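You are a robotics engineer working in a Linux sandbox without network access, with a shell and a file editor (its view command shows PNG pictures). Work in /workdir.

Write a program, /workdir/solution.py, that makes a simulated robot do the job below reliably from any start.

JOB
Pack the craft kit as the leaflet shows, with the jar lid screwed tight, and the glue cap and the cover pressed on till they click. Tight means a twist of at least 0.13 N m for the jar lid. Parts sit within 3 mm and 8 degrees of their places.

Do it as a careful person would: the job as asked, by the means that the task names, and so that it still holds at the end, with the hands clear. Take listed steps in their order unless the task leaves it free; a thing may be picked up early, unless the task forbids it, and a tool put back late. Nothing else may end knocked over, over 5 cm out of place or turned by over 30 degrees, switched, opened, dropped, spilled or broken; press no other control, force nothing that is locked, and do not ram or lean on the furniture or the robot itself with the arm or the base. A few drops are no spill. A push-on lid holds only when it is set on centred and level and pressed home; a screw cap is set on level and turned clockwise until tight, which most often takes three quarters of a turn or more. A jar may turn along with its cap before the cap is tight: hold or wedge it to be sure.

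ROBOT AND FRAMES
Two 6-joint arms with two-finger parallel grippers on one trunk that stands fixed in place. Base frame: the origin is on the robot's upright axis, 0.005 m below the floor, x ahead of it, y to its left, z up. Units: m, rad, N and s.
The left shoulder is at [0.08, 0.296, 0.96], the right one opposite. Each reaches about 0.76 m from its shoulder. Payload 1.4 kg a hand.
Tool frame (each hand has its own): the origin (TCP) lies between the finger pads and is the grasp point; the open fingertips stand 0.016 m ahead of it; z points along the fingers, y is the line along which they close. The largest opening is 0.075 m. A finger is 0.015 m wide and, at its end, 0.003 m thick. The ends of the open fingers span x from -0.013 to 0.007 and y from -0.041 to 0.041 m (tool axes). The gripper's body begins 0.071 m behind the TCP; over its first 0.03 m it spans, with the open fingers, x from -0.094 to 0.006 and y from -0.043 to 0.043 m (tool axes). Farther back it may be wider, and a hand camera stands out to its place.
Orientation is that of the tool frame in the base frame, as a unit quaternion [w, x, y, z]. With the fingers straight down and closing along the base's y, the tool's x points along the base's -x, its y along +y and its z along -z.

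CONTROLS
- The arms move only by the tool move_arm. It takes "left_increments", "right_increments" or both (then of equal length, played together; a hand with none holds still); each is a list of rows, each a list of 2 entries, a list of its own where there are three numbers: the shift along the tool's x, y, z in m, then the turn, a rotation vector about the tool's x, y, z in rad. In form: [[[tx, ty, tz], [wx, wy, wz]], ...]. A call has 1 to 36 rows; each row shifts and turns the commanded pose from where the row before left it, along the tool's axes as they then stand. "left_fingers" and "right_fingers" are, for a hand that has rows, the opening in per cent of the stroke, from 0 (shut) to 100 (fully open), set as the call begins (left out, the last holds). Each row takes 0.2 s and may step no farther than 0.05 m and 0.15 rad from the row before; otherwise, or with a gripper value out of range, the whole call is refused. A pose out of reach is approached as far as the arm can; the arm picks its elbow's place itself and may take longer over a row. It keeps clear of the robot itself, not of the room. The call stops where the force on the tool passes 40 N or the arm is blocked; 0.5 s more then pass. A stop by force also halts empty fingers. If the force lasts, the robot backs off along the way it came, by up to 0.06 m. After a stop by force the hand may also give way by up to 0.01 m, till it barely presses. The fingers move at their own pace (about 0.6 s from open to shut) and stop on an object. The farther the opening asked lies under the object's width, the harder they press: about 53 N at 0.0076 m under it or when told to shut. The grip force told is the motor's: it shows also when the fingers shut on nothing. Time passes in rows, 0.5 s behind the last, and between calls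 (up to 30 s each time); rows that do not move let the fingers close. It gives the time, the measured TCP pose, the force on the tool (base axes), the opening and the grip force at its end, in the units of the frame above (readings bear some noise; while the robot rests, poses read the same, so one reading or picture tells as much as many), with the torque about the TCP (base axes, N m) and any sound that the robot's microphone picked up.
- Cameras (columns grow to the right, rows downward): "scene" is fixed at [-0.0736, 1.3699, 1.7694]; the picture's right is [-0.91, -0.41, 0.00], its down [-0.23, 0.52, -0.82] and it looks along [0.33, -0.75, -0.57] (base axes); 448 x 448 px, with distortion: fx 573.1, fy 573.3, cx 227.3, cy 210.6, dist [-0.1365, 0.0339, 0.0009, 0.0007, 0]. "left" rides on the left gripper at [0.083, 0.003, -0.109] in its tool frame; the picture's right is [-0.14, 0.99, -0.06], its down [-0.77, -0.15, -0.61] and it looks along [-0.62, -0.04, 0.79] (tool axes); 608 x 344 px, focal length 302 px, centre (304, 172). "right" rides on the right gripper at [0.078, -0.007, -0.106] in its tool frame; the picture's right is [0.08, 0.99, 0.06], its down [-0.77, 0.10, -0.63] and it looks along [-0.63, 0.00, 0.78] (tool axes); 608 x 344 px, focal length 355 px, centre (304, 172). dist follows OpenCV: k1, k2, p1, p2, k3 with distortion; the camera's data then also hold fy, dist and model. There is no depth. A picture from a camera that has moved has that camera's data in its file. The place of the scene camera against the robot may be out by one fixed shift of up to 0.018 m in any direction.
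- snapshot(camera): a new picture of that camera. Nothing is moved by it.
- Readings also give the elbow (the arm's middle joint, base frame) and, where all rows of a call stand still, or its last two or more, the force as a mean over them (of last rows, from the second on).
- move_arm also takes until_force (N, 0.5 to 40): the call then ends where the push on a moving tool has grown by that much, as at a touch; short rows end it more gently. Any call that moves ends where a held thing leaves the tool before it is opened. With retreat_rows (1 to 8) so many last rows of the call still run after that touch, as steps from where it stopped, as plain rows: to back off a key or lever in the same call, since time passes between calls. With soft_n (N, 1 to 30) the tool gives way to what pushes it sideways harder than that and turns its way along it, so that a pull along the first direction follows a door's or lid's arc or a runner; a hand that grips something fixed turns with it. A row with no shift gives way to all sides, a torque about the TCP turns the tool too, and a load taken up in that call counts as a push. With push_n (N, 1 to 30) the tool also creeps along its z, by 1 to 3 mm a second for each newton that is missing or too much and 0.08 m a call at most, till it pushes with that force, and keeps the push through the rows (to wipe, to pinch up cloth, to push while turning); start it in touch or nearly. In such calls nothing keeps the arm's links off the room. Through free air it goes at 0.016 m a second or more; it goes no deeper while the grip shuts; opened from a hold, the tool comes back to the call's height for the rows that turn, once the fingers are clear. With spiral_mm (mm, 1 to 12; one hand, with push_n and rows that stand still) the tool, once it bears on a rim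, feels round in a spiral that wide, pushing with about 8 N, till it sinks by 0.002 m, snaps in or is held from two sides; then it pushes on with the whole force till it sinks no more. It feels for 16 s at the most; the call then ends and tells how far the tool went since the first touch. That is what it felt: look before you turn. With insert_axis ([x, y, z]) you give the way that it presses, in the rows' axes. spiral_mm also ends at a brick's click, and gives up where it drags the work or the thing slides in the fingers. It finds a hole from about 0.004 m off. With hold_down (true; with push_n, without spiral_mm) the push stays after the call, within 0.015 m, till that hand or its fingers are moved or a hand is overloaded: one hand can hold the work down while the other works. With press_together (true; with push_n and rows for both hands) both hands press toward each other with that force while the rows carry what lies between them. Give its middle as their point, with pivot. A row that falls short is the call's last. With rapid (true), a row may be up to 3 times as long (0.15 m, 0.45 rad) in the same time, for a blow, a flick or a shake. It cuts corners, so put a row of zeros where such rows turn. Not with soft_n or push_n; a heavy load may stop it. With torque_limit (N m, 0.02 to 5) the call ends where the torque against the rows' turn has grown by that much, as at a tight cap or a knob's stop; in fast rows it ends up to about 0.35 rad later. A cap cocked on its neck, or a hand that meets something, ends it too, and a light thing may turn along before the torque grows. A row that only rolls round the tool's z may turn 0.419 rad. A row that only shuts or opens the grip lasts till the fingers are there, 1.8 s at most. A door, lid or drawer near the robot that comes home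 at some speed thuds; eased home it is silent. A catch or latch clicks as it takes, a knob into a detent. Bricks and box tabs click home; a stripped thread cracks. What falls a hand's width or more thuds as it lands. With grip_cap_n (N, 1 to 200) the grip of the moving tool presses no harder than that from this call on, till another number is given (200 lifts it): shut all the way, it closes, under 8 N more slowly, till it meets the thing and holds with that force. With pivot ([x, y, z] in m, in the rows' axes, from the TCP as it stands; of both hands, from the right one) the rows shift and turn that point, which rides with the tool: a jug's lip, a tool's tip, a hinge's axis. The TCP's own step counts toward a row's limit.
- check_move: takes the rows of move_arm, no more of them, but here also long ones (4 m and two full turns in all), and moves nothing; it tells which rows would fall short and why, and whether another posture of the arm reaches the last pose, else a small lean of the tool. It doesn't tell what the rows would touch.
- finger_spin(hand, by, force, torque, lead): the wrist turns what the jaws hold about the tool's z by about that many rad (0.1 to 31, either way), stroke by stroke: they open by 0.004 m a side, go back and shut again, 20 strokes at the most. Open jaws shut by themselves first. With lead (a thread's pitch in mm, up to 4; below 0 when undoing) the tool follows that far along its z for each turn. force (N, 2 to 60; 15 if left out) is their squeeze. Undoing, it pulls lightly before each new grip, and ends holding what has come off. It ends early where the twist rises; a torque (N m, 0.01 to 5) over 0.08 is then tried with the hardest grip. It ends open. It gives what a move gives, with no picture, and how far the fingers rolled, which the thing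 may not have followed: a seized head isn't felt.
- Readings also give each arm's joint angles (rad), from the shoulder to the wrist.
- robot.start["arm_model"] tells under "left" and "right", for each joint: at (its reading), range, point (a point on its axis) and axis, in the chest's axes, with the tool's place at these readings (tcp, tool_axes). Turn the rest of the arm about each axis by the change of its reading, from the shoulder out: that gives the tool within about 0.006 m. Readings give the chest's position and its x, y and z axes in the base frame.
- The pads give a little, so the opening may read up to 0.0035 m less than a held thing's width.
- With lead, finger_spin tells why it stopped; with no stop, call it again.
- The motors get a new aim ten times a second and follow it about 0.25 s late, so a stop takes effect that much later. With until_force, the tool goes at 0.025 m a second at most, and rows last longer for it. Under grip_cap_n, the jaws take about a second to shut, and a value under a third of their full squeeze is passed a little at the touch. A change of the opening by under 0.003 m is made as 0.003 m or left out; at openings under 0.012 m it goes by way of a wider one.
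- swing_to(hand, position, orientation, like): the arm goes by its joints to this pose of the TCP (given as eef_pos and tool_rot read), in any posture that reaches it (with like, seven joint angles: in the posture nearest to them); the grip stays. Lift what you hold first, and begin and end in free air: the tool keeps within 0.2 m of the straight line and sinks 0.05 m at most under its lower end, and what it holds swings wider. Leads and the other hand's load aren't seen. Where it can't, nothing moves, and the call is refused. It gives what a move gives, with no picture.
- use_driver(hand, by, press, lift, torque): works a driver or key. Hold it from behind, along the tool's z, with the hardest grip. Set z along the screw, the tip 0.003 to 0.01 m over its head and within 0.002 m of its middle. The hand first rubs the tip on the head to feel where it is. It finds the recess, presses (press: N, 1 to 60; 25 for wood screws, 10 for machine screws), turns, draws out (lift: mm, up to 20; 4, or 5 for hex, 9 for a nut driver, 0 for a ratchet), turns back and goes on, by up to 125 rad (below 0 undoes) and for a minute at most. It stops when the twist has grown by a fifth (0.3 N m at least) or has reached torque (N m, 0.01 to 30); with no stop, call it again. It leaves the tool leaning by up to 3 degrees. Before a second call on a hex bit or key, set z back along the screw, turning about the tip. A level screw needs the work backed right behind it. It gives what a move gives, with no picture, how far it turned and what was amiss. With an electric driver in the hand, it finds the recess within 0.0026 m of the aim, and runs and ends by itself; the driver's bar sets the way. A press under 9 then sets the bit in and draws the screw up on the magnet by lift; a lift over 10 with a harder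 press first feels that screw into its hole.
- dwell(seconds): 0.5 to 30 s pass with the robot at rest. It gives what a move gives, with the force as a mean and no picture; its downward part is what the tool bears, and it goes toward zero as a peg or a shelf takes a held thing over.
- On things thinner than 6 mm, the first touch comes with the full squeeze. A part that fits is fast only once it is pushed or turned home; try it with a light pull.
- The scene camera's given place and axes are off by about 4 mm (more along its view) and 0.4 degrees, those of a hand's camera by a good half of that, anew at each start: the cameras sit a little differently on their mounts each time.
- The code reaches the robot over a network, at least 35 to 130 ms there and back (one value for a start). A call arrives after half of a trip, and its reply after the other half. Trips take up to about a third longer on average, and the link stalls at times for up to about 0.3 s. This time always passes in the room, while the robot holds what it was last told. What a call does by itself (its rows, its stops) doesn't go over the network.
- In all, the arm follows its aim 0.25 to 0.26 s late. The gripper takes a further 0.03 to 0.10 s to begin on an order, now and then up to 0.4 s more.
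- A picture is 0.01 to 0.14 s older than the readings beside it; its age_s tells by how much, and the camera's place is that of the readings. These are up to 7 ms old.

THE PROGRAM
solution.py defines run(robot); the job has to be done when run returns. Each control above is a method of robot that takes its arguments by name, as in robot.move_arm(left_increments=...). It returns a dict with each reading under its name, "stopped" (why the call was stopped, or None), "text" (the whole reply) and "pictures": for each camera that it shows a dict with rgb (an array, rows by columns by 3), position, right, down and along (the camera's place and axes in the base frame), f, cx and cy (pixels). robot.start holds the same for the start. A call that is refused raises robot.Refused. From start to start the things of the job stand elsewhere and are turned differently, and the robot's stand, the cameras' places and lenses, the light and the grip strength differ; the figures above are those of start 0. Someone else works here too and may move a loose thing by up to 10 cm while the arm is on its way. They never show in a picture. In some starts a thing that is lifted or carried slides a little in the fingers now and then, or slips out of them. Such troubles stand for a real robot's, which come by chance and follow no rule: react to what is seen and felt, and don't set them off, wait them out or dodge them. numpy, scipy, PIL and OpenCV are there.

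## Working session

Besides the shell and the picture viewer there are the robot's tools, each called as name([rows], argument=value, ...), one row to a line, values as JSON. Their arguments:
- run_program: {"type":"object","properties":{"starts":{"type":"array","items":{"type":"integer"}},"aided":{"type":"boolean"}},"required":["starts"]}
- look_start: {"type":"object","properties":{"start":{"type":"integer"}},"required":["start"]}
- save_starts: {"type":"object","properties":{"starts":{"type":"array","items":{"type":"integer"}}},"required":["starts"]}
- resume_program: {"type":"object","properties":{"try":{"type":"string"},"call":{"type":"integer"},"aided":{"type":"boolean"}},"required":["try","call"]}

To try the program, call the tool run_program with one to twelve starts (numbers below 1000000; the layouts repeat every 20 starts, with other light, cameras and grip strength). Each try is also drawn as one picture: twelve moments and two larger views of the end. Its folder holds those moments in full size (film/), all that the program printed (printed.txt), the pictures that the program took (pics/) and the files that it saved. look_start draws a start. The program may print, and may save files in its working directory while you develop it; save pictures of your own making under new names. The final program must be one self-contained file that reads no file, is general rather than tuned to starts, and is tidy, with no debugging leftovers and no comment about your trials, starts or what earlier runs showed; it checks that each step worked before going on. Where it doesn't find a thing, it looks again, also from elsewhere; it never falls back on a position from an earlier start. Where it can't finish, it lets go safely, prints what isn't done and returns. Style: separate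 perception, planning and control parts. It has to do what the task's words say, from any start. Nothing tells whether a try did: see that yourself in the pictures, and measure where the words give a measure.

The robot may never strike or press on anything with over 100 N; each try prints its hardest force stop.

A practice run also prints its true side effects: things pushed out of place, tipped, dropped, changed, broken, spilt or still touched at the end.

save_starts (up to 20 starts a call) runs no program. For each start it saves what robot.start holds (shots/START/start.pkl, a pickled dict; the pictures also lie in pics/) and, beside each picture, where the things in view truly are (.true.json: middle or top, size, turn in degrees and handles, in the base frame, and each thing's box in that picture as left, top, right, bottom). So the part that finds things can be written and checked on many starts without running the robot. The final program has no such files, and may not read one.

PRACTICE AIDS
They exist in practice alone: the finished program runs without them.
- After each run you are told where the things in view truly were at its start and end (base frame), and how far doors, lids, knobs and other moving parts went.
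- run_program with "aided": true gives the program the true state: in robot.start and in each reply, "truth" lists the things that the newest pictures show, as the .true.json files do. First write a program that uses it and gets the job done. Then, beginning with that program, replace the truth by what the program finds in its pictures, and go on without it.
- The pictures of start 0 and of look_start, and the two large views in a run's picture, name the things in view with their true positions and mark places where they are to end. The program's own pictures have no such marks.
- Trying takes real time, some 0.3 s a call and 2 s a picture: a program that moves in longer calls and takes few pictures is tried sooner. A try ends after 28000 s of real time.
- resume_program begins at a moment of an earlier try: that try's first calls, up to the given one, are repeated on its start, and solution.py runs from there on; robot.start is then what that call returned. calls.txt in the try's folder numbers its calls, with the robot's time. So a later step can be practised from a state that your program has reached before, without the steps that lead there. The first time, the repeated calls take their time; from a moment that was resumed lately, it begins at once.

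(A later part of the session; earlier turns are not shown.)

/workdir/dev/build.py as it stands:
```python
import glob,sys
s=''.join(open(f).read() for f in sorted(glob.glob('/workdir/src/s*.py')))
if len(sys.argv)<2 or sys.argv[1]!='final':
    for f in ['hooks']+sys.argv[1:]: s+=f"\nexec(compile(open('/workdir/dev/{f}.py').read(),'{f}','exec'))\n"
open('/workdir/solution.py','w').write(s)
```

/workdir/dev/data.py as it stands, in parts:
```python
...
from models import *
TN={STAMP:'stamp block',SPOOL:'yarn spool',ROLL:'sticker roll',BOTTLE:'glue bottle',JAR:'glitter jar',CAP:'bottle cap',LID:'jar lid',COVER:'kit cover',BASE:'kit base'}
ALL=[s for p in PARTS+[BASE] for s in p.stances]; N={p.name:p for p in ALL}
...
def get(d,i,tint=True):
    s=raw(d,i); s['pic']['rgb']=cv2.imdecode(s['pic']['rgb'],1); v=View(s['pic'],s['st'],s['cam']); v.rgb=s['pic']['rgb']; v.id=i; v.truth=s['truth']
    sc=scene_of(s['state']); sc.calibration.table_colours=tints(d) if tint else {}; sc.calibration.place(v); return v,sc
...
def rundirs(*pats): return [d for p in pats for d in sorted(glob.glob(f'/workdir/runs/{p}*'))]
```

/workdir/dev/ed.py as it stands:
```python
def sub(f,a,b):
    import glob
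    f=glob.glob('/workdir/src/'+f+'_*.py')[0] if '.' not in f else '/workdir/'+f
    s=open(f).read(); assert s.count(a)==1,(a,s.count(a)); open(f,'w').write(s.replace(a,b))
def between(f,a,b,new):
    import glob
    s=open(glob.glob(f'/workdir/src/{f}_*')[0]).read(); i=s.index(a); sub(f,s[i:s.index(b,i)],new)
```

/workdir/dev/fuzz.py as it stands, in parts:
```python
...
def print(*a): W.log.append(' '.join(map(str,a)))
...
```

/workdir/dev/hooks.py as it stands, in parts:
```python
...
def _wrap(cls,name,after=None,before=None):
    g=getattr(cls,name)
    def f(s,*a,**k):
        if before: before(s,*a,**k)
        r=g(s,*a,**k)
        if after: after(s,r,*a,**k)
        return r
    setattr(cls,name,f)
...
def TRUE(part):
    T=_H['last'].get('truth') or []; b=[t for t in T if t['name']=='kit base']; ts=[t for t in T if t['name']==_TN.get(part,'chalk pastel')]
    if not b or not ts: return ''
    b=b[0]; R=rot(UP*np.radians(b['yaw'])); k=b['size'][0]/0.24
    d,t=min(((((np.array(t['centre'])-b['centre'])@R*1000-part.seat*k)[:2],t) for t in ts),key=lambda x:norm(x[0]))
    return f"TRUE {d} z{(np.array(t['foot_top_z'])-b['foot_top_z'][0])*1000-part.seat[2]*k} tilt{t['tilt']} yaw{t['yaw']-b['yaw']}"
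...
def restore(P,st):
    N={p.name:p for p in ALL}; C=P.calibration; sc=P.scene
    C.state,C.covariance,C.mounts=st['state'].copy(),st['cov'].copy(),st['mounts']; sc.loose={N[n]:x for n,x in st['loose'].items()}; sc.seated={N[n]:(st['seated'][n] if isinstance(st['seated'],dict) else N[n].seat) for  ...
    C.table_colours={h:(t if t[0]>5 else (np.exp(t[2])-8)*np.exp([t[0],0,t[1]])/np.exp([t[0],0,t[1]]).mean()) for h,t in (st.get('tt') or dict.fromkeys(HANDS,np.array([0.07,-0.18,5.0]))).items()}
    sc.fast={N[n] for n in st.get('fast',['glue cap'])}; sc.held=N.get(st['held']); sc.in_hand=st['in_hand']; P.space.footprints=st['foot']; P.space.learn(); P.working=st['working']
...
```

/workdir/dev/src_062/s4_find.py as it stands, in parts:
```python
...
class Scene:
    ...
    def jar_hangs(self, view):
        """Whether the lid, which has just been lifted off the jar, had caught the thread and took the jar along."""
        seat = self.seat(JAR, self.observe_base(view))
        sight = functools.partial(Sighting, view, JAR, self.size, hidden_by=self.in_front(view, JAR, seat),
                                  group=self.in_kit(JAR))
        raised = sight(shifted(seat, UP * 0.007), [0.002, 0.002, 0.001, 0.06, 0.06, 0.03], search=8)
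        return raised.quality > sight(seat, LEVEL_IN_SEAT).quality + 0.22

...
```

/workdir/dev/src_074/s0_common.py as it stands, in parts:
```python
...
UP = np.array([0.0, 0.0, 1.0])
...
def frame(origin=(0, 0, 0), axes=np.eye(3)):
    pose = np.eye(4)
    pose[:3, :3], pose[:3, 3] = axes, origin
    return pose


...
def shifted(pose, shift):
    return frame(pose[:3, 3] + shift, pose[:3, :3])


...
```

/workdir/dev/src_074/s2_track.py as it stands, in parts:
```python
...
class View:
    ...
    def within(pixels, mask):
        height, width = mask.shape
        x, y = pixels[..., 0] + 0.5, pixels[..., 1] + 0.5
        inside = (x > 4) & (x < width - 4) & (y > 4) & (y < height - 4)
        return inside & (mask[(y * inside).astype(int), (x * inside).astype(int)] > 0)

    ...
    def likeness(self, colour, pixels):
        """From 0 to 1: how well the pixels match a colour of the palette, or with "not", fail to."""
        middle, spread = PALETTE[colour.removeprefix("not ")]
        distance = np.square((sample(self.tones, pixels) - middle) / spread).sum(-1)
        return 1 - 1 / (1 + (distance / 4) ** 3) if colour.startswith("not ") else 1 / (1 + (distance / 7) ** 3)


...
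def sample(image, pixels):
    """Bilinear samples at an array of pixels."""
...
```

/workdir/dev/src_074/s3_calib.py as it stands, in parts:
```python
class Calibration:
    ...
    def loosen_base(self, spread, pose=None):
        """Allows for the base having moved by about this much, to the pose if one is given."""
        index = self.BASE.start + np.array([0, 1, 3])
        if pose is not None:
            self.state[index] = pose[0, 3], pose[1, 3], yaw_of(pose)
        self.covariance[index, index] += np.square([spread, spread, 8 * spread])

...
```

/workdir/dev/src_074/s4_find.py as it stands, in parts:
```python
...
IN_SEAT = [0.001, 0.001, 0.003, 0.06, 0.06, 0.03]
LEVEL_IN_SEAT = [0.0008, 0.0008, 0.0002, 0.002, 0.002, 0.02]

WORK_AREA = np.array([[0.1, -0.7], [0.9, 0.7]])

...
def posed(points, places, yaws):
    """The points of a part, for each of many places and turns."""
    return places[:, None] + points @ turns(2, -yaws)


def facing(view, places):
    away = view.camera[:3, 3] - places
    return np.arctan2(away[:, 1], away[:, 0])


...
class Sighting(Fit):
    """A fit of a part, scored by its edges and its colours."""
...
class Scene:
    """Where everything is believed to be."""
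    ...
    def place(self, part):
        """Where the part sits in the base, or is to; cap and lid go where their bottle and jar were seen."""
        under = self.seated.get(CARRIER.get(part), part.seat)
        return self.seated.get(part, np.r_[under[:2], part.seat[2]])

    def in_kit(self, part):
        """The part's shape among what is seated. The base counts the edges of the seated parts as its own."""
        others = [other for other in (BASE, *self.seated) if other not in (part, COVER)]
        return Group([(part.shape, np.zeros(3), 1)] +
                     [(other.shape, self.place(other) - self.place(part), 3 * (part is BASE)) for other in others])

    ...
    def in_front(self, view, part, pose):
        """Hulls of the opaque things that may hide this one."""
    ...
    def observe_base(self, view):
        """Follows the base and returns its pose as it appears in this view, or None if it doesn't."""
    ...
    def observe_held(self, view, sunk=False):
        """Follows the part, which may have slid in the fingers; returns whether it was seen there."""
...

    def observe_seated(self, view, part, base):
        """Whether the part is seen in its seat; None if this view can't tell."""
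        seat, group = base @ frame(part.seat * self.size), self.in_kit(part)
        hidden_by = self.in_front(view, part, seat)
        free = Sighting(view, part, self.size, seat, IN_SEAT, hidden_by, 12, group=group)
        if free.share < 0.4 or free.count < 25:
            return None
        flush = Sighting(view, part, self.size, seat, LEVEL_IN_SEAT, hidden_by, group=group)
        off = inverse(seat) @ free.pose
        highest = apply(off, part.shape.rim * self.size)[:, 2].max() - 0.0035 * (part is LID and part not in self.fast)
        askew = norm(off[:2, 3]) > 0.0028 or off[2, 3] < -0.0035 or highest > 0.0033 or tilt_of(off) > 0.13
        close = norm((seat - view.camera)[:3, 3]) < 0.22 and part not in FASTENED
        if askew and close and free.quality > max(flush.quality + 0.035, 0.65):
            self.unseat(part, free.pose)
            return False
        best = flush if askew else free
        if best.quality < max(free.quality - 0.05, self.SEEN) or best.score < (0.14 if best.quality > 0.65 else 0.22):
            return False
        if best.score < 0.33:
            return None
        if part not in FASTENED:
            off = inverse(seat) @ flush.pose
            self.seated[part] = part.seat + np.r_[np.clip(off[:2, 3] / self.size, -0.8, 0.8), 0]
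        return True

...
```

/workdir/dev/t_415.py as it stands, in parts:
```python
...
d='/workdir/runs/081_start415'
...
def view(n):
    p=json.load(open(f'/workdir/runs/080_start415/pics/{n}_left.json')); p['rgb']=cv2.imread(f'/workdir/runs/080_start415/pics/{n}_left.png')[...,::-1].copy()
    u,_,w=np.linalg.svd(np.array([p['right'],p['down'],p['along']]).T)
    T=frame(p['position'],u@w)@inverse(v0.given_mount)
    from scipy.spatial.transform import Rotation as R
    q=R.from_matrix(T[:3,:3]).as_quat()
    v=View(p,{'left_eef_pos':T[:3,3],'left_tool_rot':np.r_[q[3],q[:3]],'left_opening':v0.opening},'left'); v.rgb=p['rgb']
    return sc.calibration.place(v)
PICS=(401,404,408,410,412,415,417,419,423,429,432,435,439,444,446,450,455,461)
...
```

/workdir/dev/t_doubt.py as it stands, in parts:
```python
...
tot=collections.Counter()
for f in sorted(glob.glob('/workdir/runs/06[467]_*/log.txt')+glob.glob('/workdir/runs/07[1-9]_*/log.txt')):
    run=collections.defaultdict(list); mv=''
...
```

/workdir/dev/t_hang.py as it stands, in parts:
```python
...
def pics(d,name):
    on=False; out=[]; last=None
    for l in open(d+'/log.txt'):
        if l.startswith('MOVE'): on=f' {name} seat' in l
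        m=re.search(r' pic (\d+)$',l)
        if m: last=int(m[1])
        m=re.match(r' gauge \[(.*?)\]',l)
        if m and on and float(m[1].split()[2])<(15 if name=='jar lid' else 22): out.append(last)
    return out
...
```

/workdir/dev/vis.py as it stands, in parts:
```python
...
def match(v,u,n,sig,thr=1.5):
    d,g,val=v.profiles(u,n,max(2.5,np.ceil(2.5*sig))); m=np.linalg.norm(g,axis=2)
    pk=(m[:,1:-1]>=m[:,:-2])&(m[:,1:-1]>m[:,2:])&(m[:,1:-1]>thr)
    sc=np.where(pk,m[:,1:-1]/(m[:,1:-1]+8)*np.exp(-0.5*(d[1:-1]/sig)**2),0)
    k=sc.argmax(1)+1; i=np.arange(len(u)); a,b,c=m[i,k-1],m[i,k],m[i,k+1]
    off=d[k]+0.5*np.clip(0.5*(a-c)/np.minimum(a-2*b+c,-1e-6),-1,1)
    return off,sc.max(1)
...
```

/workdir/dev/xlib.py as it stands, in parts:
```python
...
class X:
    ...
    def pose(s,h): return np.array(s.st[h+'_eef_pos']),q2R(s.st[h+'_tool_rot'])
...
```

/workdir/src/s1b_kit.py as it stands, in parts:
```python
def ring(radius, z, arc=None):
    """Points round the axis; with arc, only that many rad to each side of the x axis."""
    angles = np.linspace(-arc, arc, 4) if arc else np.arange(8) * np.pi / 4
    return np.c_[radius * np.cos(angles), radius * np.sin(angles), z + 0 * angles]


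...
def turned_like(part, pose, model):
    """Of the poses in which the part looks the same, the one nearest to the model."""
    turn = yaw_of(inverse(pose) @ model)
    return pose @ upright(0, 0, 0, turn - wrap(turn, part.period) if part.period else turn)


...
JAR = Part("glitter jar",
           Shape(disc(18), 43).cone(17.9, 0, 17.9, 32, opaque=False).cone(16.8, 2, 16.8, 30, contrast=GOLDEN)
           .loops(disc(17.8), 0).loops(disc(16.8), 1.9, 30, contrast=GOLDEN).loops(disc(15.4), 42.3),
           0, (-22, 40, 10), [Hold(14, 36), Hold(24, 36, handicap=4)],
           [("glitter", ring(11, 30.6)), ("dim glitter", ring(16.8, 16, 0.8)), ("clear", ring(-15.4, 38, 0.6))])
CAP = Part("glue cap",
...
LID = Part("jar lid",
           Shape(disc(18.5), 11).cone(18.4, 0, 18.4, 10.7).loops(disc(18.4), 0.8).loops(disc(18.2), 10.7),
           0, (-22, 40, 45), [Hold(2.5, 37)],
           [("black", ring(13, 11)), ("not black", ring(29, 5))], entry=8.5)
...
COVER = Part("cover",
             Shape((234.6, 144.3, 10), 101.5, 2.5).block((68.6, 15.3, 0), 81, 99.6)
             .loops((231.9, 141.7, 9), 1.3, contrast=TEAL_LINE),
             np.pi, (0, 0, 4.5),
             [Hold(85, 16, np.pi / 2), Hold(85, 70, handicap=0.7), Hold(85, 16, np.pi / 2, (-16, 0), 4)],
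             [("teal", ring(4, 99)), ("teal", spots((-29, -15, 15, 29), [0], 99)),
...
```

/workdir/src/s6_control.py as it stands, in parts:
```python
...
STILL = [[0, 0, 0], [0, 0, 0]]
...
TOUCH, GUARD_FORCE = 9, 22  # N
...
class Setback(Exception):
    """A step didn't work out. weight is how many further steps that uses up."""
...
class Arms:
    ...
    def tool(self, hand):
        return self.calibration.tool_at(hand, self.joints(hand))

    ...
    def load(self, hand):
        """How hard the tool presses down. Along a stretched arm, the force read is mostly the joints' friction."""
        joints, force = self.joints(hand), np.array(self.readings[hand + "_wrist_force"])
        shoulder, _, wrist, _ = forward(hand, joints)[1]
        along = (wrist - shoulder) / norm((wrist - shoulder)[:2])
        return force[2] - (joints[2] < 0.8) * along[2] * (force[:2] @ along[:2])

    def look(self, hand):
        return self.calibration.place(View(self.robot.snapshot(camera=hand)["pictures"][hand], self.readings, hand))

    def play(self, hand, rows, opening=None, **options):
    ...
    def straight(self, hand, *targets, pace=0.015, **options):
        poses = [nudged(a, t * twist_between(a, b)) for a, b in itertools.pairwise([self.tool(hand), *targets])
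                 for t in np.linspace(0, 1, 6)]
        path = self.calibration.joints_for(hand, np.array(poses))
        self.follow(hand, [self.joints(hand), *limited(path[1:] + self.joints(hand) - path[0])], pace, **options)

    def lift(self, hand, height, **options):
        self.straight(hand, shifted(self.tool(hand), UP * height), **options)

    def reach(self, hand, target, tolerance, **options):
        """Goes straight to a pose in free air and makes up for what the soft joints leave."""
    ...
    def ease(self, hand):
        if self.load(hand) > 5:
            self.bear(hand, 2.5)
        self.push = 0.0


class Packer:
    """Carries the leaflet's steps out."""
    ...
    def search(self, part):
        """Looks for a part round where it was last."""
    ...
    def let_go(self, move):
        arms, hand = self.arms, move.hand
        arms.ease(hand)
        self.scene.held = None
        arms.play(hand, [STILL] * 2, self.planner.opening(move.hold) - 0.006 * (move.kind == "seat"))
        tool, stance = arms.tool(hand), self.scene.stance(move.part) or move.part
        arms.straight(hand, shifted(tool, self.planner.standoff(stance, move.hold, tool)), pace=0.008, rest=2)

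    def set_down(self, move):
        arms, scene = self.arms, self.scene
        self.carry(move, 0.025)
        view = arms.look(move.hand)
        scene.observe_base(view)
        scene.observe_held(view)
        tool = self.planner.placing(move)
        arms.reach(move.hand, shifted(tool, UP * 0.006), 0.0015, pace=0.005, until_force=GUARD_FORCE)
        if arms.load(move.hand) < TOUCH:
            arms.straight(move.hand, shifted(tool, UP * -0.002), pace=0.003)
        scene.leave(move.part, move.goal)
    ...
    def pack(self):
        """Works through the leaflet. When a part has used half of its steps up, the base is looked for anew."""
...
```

```bash
cd /workdir/dev && cat > e_.py <<'E'
from ed import *
sub('s4','''    def observe_seated(self, view, part, base):
''','''    def jar_lifted(self, view):
        """Whether the bare pocket shows where the foot of the seated jar should."""
        seat = self.seat(JAR, self.observe_base(view))[None, :3, 3]
        pixels = view.pixels(posed(ring(17, 12, 0.5) * self.size, seat, facing(view, seat)))
        return np.median(view.likeness("teal", pixels) - view.likeness("dim glitter", pixels)) > 0

    def observe_seated(self, view, part, base):
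''')
E
python e_.py; cat > t_hang2.py <<'E'
from data import *
import sys,re
from multiprocessing import Pool
np.set_printoptions(suppress=True,precision=2,linewidth=200)
def pics(d,name):
    on=False; out=[]; last=None
    for l in open(d+'/log.txt'):
        if l.startswith('MOVE'): on=f' {name} seat' in l
        m=re.search(r' pic (\d+)$',l)
        if m: last=int(m[1])
        m=re.match(r' gauge \[(.*?)\]',l)
        if m and on and float(m[1].split()[2])>(0 if name=='jar lid' else 17): out.append((last,float(m[1].split()[2])))
    return out[:2]
def job(d):
    R=[]
    try:
      for name in ('jar lid','glitter jar'):
        for i,z in pics(d,name):
            v,sc=get(d,i); seat=sc.seat(JAR,sc.observe_base(v))[None,:3,3]
            px=v.pixels(posed(ring(17,12,0.5)*sc.size,seat,facing(v,seat)))
            R.append((d[-12:],i,name,z,*np.median(sample(v.tones,px)[0],0),np.median(v.likeness('teal',px)),np.median(v.likeness('dim glitter',px)),v.within(px,v.free).mean()))
    except Exception as e: print(d,repr(e))
    return R
import os
D=[d for d in rundirs(*sys.argv[1:]) if os.path.exists(d+'/v030.pkl')]
R=sum(Pool(8).map(job,D),[]); pickle.dump(R,open('hang.pkl','wb'))
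for name in ('jar lid','glitter jar'):
    A=np.array([r[3:] for r in R if r[2]==name]); print(name,len(A))
    for q in (0,2,10,50,90,98,100): print(q,np.percentile(A,q,axis=0))
    for r in R:
        if r[2]==name and (r[7]>r[8])!=(name!='jar lid'): print('WRONG',r[:2],np.array(r[3:]))
E
nproc; time python t_hang2.py 058 059 064 066 067 071 2>&1 | tail -60
```

```text
2
jar lid 142
0 [ 8.8  -0.28 -0.07 -0.58  0.04  0.    1.  ]
2 [ 9.26 -0.23 -0.05 -0.56  0.06  0.01  1.  ]
10 [ 9.71 -0.18 -0.03 -0.51  0.07  0.03  1.  ]
50 [19.05 -0.02  0.03 -0.38  0.14  0.92  1.  ]
90 [30.28  0.02  0.1  -0.22  0.56  1.    1.  ]
98 [31.25  0.06  0.15 -0.13  0.75  1.    1.  ]
100 [33.    0.13  0.18 -0.11  0.87  1.    1.  ]
WRONG ('058_start239', 130) [28.6  -0.13  0.06 -0.43  0.42  0.09  1.  ]
WRONG ('058_start239', 131) [11.4  -0.12  0.08 -0.45  0.36  0.12  1.  ]
WRONG ('058_start244', 130) [29.9  -0.14  0.04 -0.57  0.32  0.06  1.  ]
WRONG ('058_start244', 131) [ 9.8  -0.12  0.03 -0.58  0.24  0.11  1.  ]
WRONG ('058_start245', 141) [28.8  -0.13  0.   -0.39  0.38  0.16  1.  ]
WRONG ('058_start245', 142) [10.1  -0.13  0.01 -0.36  0.38  0.15  1.  ]
WRONG ('058_start248', 146) [27.9  -0.2   0.1  -0.36  0.71  0.02  1.  ]
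WRONG ('058_start248', 147) [11.9  -0.19  0.09 -0.33  0.69  0.02  1.  ]
WRONG ('059_start251', 141) [29.9  -0.23  0.03 -0.4   0.75  0.01  1.  ]
WRONG ('059_start251', 142) [10.7  -0.2   0.03 -0.42  0.68  0.02  1.  ]
WRONG ('059_start252', 128) [30.7  -0.16  0.11 -0.55  0.41  0.03  1.  ]
WRONG ('059_start252', 129) [ 9.   -0.1   0.12 -0.56  0.24  0.1   1.  ]
WRONG ('059_start254', 222) [29.7  -0.08  0.1  -0.12  0.28  0.27  1.  ]
WRONG ('059_start256', 148) [27.8  -0.19  0.04 -0.43  0.62  0.03  1.  ]
WRONG ('059_start256', 149) [12.5  -0.18  0.04 -0.44  0.56  0.03  1.  ]
WRONG ('059_start257', 125) [29.   -0.28  0.01 -0.41  0.87  0.    1.  ]
WRONG ('059_start257', 126) [11.3  -0.24  0.01 -0.41  0.77  0.01  1.  ]
WRONG ('064_start275', 127) [29.6  -0.1   0.15 -0.35  0.34  0.13  1.  ]
WRONG ('064_start275', 128) [11.9  -0.09  0.15 -0.37  0.28  0.18  1.  ]
WRONG ('064_start277', 114) [27.9  -0.22  0.03 -0.52  0.66  0.01  1.  ]
WRONG ('064_start277', 115) [10.3  -0.21  0.03 -0.53  0.61  0.01  1.  ]
WRONG ('064_start279', 121) [31.2  -0.1   0.06 -0.28  0.34  0.27  1.  ]
WRONG ('064_start279', 122) [10.4  -0.1   0.06 -0.28  0.33  0.3   1.  ]
WRONG ('064_start285', 125) [28.9  -0.17  0.12 -0.45  0.54  0.03  1.  ]
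WRONG ('064_start285', 126) [10.8  -0.15  0.14 -0.42  0.49  0.03  1.  ]
WRONG ('066_start297', 120) [29.3  -0.23  0.02 -0.42  0.75  0.01  1.  ]
WRONG ('066_start297', 121) [11.7  -0.21  0.01 -0.44  0.64  0.01  1.  ]
WRONG ('066_start305', 129) [26.   -0.14  0.05 -0.45  0.41  0.07  1.  ]
WRONG ('066_start305', 130) [10.5  -0.14  0.05 -0.43  0.41  0.08  1.  ]
WRONG ('066_start308', 148) [28.3  -0.18  0.05 -0.41  0.58  0.03  1.  ]
WRONG ('066_start308', 149) [12.5  -0.17  0.06 -0.41  0.55  0.04  1.  ]
WRONG ('067_start311', 143) [29.   -0.12  0.03 -0.54  0.32  0.11  1.  ]
WRONG ('067_start311', 144) [11.   -0.11  0.03 -0.52  0.28  0.16  1.  ]
WRONG ('067_start314', 160) [30.9  -0.11 -0.04 -0.27  0.29  0.26  1.  ]
WRONG ('067_start316', 144) [30.4  -0.14  0.08 -0.55  0.39  0.06  1.  ]
WRONG ('067_start316', 145) [12.8  -0.11  0.08 -0.57  0.3   0.14  1.  ]
WRONG ('071_start345', 129) [29.5  -0.19  0.08 -0.47  0.64  0.02  1.  ]
WRONG ('071_start345', 130) [ 8.8  -0.17  0.09 -0.46  0.55  0.03  1.  ]
WRONG ('071_start355', 144) [31.   -0.16  0.01 -0.3   0.53  0.05  1.  ]
WRONG ('071_start355', 145) [12.7  -0.15  0.   -0.32  0.45  0.08  1.  ]
WRONG ('071_start357', 115) [27.6  -0.2   0.14 -0.5   0.62  0.01  1.  ]
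WRONG ('071_start357', 116) [10.5  -0.17  0.15 -0.5   0.49  0.02  1.  ]
glitter jar 71
0 [22.2  -0.6  -0.05 -0.69  0.64  0.    1.  ]
2 [23.94 -0.54 -0.02 -0.68  0.67  0.    1.  ]
10 [25.5  -0.47  0.01 -0.64  0.82  0.    1.  ]
50 [27.6  -0.39  0.08 -0.5   0.98  0.    1.  ]
90 [28.9  -0.32  0.16 -0.41  1.    0.    1.  ]
98 [29.98 -0.3   0.19 -0.35  1.    0.    1.  ]
100 [30.2  -0.29  0.23 -0.35  1.    0.    1.  ]
real	0m35.858s
user	1m8.066s
sys	0m1.847s
```

```bash
cd /workdir/dev && cat > t_hang3.py <<'E'
from t_415 import view,PICS,sc as sc415
from data import *
import sys,re,os
from multiprocessing import Pool
np.set_printoptions(suppress=True,precision=2,linewidth=200)
def pics(d,name):
    on=False; out=[]; last=None
    for l in open(d+'/log.txt'):
        if l.startswith('MOVE'): on=f' {name} seat' in l
        m=re.search(r' pic (\d+)$',l)
        if m: last=int(m[1])
        m=re.match(r' gauge \[(.*?)\]',l)
        if m and on and float(m[1].split()[2])>(0 if name=='jar lid' else 17): out.append((last,float(m[1].split()[2])))
    return out[:2]
def test(v,sc):
    base=sc.observe_base(v); sc.observe_held(v); seat=sc.seat(JAR,base); pose=v.tool@sc.in_hand
    if sc.held is JAR:
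        sc.held=LID; sc.in_hand=sc.in_hand@frame(UP*39.5*sc.size); pose=v.tool@sc.in_hand; sc.seated[JAR]=JAR.seat
    hang=turned_like(JAR,pose@frame(UP*-39.5*sc.size),seat)
    hid=sc.in_front(v,JAR,seat)
    a=Sighting(v,JAR,sc.size,seat,LEVEL_IN_SEAT,hid,group=sc.in_kit(JAR))
    b=Sighting(v,JAR,sc.size,hang,[0.0015,0.0015,0.001,0.03,0.03,0.03],hid,search=6)
    px=v.pixels(posed(ring(17,12,0.5)*sc.size,seat[None,:3,3],facing(v,seat[None,:3,3])))
    return a.quality,b.quality,b.quality-a.quality,a.count,b.count,np.median(sample(v.tones,px)[0],0)[0]
def job(d):
    R=[]
    for name in ('jar lid','glitter jar'):
        for i,z in pics(d,name):
            R.append((d[-12:],i,name+(' low' if z<17 else ''),z,*test(*get(d,i))))
    return R
D=[d for d in rundirs(*sys.argv[1:]) if os.path.exists(d+'/v030.pkl')]
R=sum(Pool(2).map(job,D),[])
for name in ('jar lid','jar lid low','glitter jar'):
    A=np.array([r[3:] for r in R if r[2]==name]); print(name,len(A))
    for q in (0,2,10,50,90,98,100): print(q,np.percentile(A,q,axis=0))
import t_415
sc415.calibration.loosen_base(0.005)
for n in PICS[1:]: print(n,np.array(test(view(n),sc415)))
E
time python t_hang3.py 058 059 064 066 067 071 2>&1 | tail -60
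```

```text
jar lid 71
0 [ 25.3    0.39   0.35  -0.19 149.    87.    -0.28]
2 [ 26.2    0.41   0.37  -0.16 150.4   88.4   -0.23]
10 [ 27.5    0.46   0.41  -0.12 159.    93.    -0.19]
50 [ 29.2    0.56   0.5   -0.04 167.    99.    -0.02]
90 [ 30.9    0.61   0.56   0.02 176.   136.     0.02]
98 [ 31.86   0.65   0.58   0.06 186.2  147.2    0.06]
100 [ 33.     0.66   0.6    0.07 188.   149.     0.13]
jar lid low 71
0 [  8.8    0.36   0.43  -0.02 106.   103.    -0.24]
2 [  9.04   0.39   0.48  -0.01 112.   104.    -0.21]
10 [  9.4    0.46   0.52   0.01 116.   117.    -0.17]
50 [ 10.7    0.53   0.6    0.07 126.   131.    -0.02]
90 [ 12.1    0.62   0.66   0.12 134.   141.     0.02]
98 [ 12.66   0.65   0.71   0.16 140.2  144.     0.05]
100 [ 12.8    0.65   0.73   0.21 148.   145.     0.11]
glitter jar 71
0 [ 22.2    0.22   0.49   0.12 149.    87.    -0.6 ]
2 [ 23.94   0.27   0.49   0.15 150.6   89.4   -0.54]
10 [ 25.5    0.28   0.56   0.17 162.    92.    -0.47]
50 [ 27.6    0.35   0.61   0.26 174.    98.    -0.39]
90 [ 28.9    0.44   0.66   0.33 203.   110.    -0.32]
98 [ 29.98   0.48   0.69   0.36 223.4  124.8   -0.3 ]
100 [ 30.2    0.5    0.7    0.4  227.   136.    -0.29]
404 [  0.53   0.53  -0.   165.    98.    -0.09]
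408 [  0.53   0.58   0.05 112.   122.    -0.09]
410 [  0.52   0.59   0.07 117.   129.    -0.09]
412 [ 0.64  0.65  0.01 78.   97.   -0.08]
415 [  0.38   0.69   0.3  147.    91.    -0.35]
417 [  0.37   0.7    0.32 122.    93.    -0.13]
419 [ 0.36  0.66  0.3  63.   80.   -0.11]
423 [  0.32   0.7    0.38 118.    73.    -0.33]
429 [  0.39   0.71   0.32 113.    72.    -0.16]
432 [  0.35   0.7    0.35 125.    72.    -0.31]
435 [  0.33   0.72   0.39 133.    71.    -0.31]
439 [  0.35   0.72   0.36 127.    72.    -0.31]
444 [  0.29   0.71   0.43 127.    70.    -0.32]
446 [  0.33   0.72   0.39 104.    56.    -0.28]
450 [  0.37   0.74   0.37 127.    47.    -0.33]
455 [  0.36   0.61   0.24 145.   103.    -0.19]
461 [ 0.57  0.62  0.05 82.   95.   -0.12]
real	1m8.743s
user	2m4.061s
sys	0m1.861s
```

```bash
cd /workdir/dev && cat > e_.py <<'E'
from ed import *
between('s4','    def jar_lifted(self, view):','    def observe_seated(','''    def jar_hangs(self, view, lift):
        """Whether the jar has come along with its lid, which has been lifted by this much."""
        seat = self.seat(JAR, self.observe_base(view))
        sight = functools.partial(Sighting, view, JAR, self.size, hidden_by=self.in_front(view, JAR, seat))
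        hanging = sight(shifted(seat, UP * lift), HANGING, search=6)
        return hanging.quality > sight(seat, LEVEL_IN_SEAT, group=self.in_kit(JAR)).quality + 0.11

''')
sub('s4','''LEVEL_IN_SEAT = [0.0008, 0.0008, 0.0002, 0.002, 0.002, 0.02]
''','''LEVEL_IN_SEAT = [0.0008, 0.0008, 0.0002, 0.002, 0.002, 0.02]
HANGING = [0.0015, 0.0015, 0.001, 0.03, 0.03, 0.03]
''')
sub('s6','''            arms.ease(hand)
            arms.lift(hand, (aim - arms.tool(hand))[2, 3] + 0.003, pace=0.006)
        raise Setback(f"the {part.name} doesn't go in")
''','''            arms.ease(hand)
            if part is LID and self.has_caught(hand):
                return
            arms.lift(hand, (aim - arms.tool(hand))[2, 3] + 0.003, pace=0.006)
        raise Setback(f"the {part.name} doesn't go in")

    def has_caught(self, hand):
        """Lifts a lid that seems to have missed. If the jar comes along, both go back the way they came."""
        arms, down = self.arms, self.arms.tool(hand)
        arms.lift(hand, 0.023, pace=0.006, rest=2)
        if not self.scene.jar_hangs(arms.look(hand), (arms.tool(hand) - down)[2, 3]):
            return False
        arms.reach(hand, shifted(down, UP * 0.009), 0.0008, pace=0.005, until_force=GUARD_FORCE)
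        arms.straight(hand, down, pace=0.003, rest=2)
        return True
''')
E
python e_.py; grep -n -B2 -A12 "def jar_hangs" ../src/s4_find.py; grep -n -A22 "def _screw\|def screwing\|\"screw\"" ../src/s5_plan.py | head -60; ls ../runs/081_start415 | grep -v "^v"; cat > x_lid3.py <<'E'
def MAIN(P):
    import glob
    st=[s for s in (pickle.load(open(f,'rb'))['state'] for f in sorted(glob.glob('/workdir/runs/081_start415/v*.pkl'))) if s['held']][-1]
    restore(P,st); sc=P.scene; h='left'; P.planner.rounds=1
    P.arms.look(h); LOG(' gauge',TRUE(LID),TRUE(JAR))
    P.arms.ease(h)
    P.arms.look(h); LOG(' gauge',TRUE(LID),TRUE(JAR))
    LOG(' gauge caught',P.has_caught(h),TRUE(LID),TRUE(JAR))
    P.arms.look(h); LOG(' gauge',TRUE(LID),TRUE(JAR))
    sc.seated[LID]=sc.place(LID); sc.held=None
    P.arms.ease(h); P.arms.play(h,[STILL]*2,0.05); P.arms.lift(h,0.03)
    v=P.arms.look(h); LOG(' gauge',sc.observe_seated(v,LID,sc.observe_base(v)),TRUE(LID),TRUE(JAR))
    P.begin=lambda:0
    P.pack()
_wrap(Packer,'gauge',lambda s,r,m,**a:LOG(' gauge jar',TRUE(JAR)))
_un=Scene.undone
Scene.undone=lambda s:[p for p in _un(s) if p is not COVER]
E
cd ..; python dev/build.py x_lid3
```

```text
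336-        return (inverse(view.tool) @ best.pose)[2, 3] - TIP
337-
338:    def jar_hangs(self, view, lift):
339-        """Whether the jar has come along with its lid, which has been lifted by this much."""
340-        seat = self.seat(JAR, self.observe_base(view))
341-        sight = functools.partial(Sighting, view, JAR, self.size, hidden_by=self.in_front(view, JAR, seat))
342-        hanging = sight(shifted(seat, UP * lift), HANGING, search=6)
343-        return hanging.quality > sight(seat, LEVEL_IN_SEAT, group=self.in_kit(JAR)).quality + 0.11
344-
345-    def observe_seated(self, view, part, base):
346-        """Whether the part is seen in its seat; None if this view can't tell."""
347-        seat, group = base @ frame(part.seat * self.size), self.in_kit(part)
348-        hidden_by = self.in_front(view, part, seat)
349-        free = Sighting(view, part, self.size, seat, IN_SEAT, hidden_by, 12, group=group)
350-        if free.share < 0.4 or free.count < 25:
531:            moves += [Move(cost[k:k + n + 1].max() - n * step, LID, hand, hold, grasp, poses[k], poses[k + n], "screw")
532-                      for k in range(24) for n in range(2, 9)]
533-        return cheapest(move for move in moves if move.cost < np.inf)
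534-
535-    def next_move(self, part):
536-        """What to do next for this part. The base is brought within easy reach first."""
537-        scene, base = self.scene, self.scene.calibration.base
538-        if part is LID and part in scene.seated:
539-            return self.stroke() or self.drag(BASE)
540-        if scene.stance(part).righted:
541-            return self.toward_upright(scene.stance(part))
542-        if not scene.seated or not self.workable(base):
543-            goal = self.base_goal()
544-            move = goal is not None and not np.allclose(goal, base) and self.toward_base_goal(goal)
545-            if move:
546-                return move
547-        return self.toward_seat(part)
548-
549-
calls.txt
film
film.png
fits.pkl
follow.pkl
log.txt
pics
printed.txt
solution.py
state_41.pkl
```

resume_program(try="080_start415", call=371, aided=true)

```text
start 415: the program ran to its end; ended at 758 s after 124 calls; force stops 0; side effects: none; picture: runs/082_start415/film.png
truly, at the start (base frame, m): kit base middle [0.473, -0.04, 0.763], turned -86.0 degrees; chalk pastel middle [0.429, 0.267, 0.751], turned 172.0 degrees; chalk pastel middle [0.662, 0.132, 0.751], turned -119.0 degrees; chalk pastel middle [0.586, 0.252, 0.751], turned -133.0 degrees; chalk pastel middle [0.658, 0.336, 0.751], turned -97.0 degrees; glue bottle middle [0.294, -0.264, 0.773], turned 129.0 degrees; glitter jar middle [0.604, 0.084, 0.764], turned 111.0 degrees; yarn spool middle [0.605, -0.008, 0.764], turned -65.0 degrees; sticker roll middle [0.361, 0.267, 0.753], turned 143.0 degrees; stamp block middle [0.295, -0.306, 0.757], turned -86.0 degrees; bottle cap middle [0.524, 0.323, 0.753], turned 45.0 degrees; kit cover middle [0.465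, -0.301, 0.793], turned 177.0 degrees; venus ball middle [0.409, 0.604, 0.769], turned -54.0 degrees; saturn ball middle [0.463, 0.637, 0.773], turned -40.0 degrees; neptune ball middle [0.395, 0.689, 0.771], turned -64.0 degrees; jupiter ball middle [0.563, 0.563, 0.778], turned -69.0 degrees
truly, at the end (base frame, m): kit base middle [0.401, 0.015, 0.763], turned -79.0 degrees; chalk pastel middle [0.359, 0.098, 0.76], turned 101.0 degrees; chalk pastel middle [0.365, 0.066, 0.76], turned -79.0 degrees; chalk pastel middle [0.371, 0.035, 0.76], turned -79.0 degrees; chalk pastel middle [0.378, 0.005, 0.76], turned -79.0 degrees; glue bottle middle [0.423, 0.103, 0.782], turned 132.0 degrees; glitter jar middle [0.434, 0.044, 0.774], turned 47.0 degrees; yarn spool middle [0.446, -0.016, 0.78], turned -64.0 degrees; sticker roll middle [0.415, -0.064, 0.77], turned 74.0 degrees; stamp block middle [0.371, -0.034, 0.766], turned -169.0 degrees; bottle cap middle [0.423, 0.103, 0.807], turned 33.0 degrees; jar lid middle [0.434, 0.044, 0.793], turned 64.0 degrees; kit cover middle [0.465, -0.301, 0.793], turned 177.0 degrees
```

```bash
cd /workdir && cp dev/final_079.py solution.py; grep "gauge\|MOVE\|SETB\|DONE\|DOUBT\|CRASH\|END\|torque g" runs/082_start415/log.txt | cut -c1-190 | head -70; grep "fit 3 " runs/082_start415/log.txt
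```

```text
 gauge TRUE [-0.8 -0.9] z[ 5.3 19.3] tilt5 yaw-23.0 TRUE [ 0.4 -0.1] z[ 0.3 42.3] tilt0 yaw160.0
 gauge TRUE [-0.8 -0.9] z[ 4.3 18.3] tilt4 yaw-23.0 TRUE [ 0.4 -0.1] z[ 0.3 44.3] tilt4 yaw162.0
 gauge caught True TRUE [0.6 0.9] z[26.3 40.3] tilt4 yaw-23.0 TRUE [1.9 2.6] z[22.3 66.3] tilt4 yaw163.0
 gauge TRUE [-2.  -1.7] z[ 4.3 18.3] tilt4 yaw-24.0 TRUE [-0.8 -0.9] z[ 0.3 44.3] tilt4 yaw162.0
 gauge True TRUE [0.6 0.9] z[ 5.3 15.3] tilt0 yaw-24.0 TRUE [0.6 0.9] z[ 0.3 42.3] tilt0 yaw162.0
MOVE @12 jar lid screw left lean0 w37 cost-1.4 [428.7  53.8] [428.7  53.8] cpu1
 DONE jar lid TRUE [-0.4  1.1] z[ 4.3 14.3] tilt0 yaw216.0 2.1 False
MOVE @31 jar lid screw left lean0 w37 cost-1.4 [427.9  54.1] [427.9  54.1] cpu2
 DONE jar lid TRUE [-0.6  0.1] z[ 3.3 13.3] tilt0 yaw96.0 4.2 False
MOVE @46 jar lid screw left lean0 w37 cost-1.4 [427.4  54.3] [427.4  54.3] cpu3
 DONE jar lid TRUE [ 0.4 -0.1] z[ 2.3 12.3] tilt0 yaw-24.0 6.3 False
MOVE @64 jar lid screw left lean0 w37 cost-1.4 [427.2  54.3] [427.2  54.3] cpu4
 DONE jar lid TRUE [ 0.4 -0.1] z[ 1.3 11.3] tilt0 yaw216.0 8.3 False
MOVE @82 jar lid screw left lean0 w37 cost-1.4 [426.9  54.4] [426.9  54.4] cpu5
  !#95 move l n24 t711.7 [427.5  35.6 803.2] F [ 0.5 -1.3  3.4] Mz -0.03 o 0.0344 {'torque_limit': 0.05} stopped in row 10 (left hand): the torque grew by the amount asked; the commanded pos
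 torque stopped in row 10 (left hand): the torque grew by the amount asked; the commanded pose is now the measured one
  !#105 move l n16 t728.1 [425.8  36.4 800.9] F [-1.6  0.7 13. ] Mz -0.03 o 0.0344 {'torque_limit': 0.17} stopped in row 5 (left hand): the torque grew by the amount asked; the commanded pos
 torque stopped in row 5 (left hand): the torque grew by the amount asked; the commanded pose is now the measured one
  !#111 move l n10 t737.0 [426.   37.6 800.8] F [-2.2  0.6 15. ] Mz -0.03 o 0.0344 {'torque_limit': 0.14} stopped in row 3 (left hand): the torque grew by the amount asked; the commanded pos
 torque stopped in row 3 (left hand): the torque grew by the amount asked; the commanded pose is now the measured one
  !#118 move l n11 t748.3 [426.5  38.3 800.9] F [-2.3  1.2 14.5] Mz -0.03 o 0.0344 {'torque_limit': 0.22} stopped in row 4 (left hand): the torque grew by the amount asked; the commanded pos
 torque stopped in row 4 (left hand): the torque grew by the amount asked; the commanded pose is now the measured one
 gauge tips 0.9
 DONE jar lid TRUE [-0.8 -0.9] z[ 0.3 11.3] tilt0 yaw143.0 9.6 True
END [] cpu7
    fit 3 base q0.60 c1.00 sh0.48 n662 [ 2.4  0.6  1.4 -0.2 -0.1 -0.2]
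    fit 3 glitter jar q0.71 c0.15 sh0.45 n113 [ 2.7 -1.8  1.1  0.4 -0.2 -0. ]
    fit 3 glitter jar q0.33 c0.66 sh0.75 n173 [-1.   0.4  0.  -0.   0.  -0. ]
```

```bash
cd /workdir && cat > dev/x_lid4.py <<'E'
_sk=Packer.sink; _st={'n':0}
def _sink(s,move,aim,h):
    if move.part is not LID: return _sk(s,move,aim,h)
    _st['n']+=1
    if _st['n']==1:
        a=np.random.default_rng().uniform(0,6.28); aim=shifted(aim,0.003*np.array([np.cos(a),np.sin(a),0]))
    r=_sk(s,move,aim,h); LOG(' gauge sink',r)
    return r and _st['n']>2
Packer.sink=_sink
_wrap(Packer,'has_caught',lambda s,r,h:LOG(' gauge CAUGHT',r,TRUE(JAR)))
_wrap(Packer,'execute',lambda s,r,m:m.part is LID and m.kind=='seat' and LOG(' gauge jar after',TRUE(JAR)))
def MAIN(P):
    _st['n']=0; P.pack()
E
python dev/build.py x_lid4
```

```text
(no output)
```

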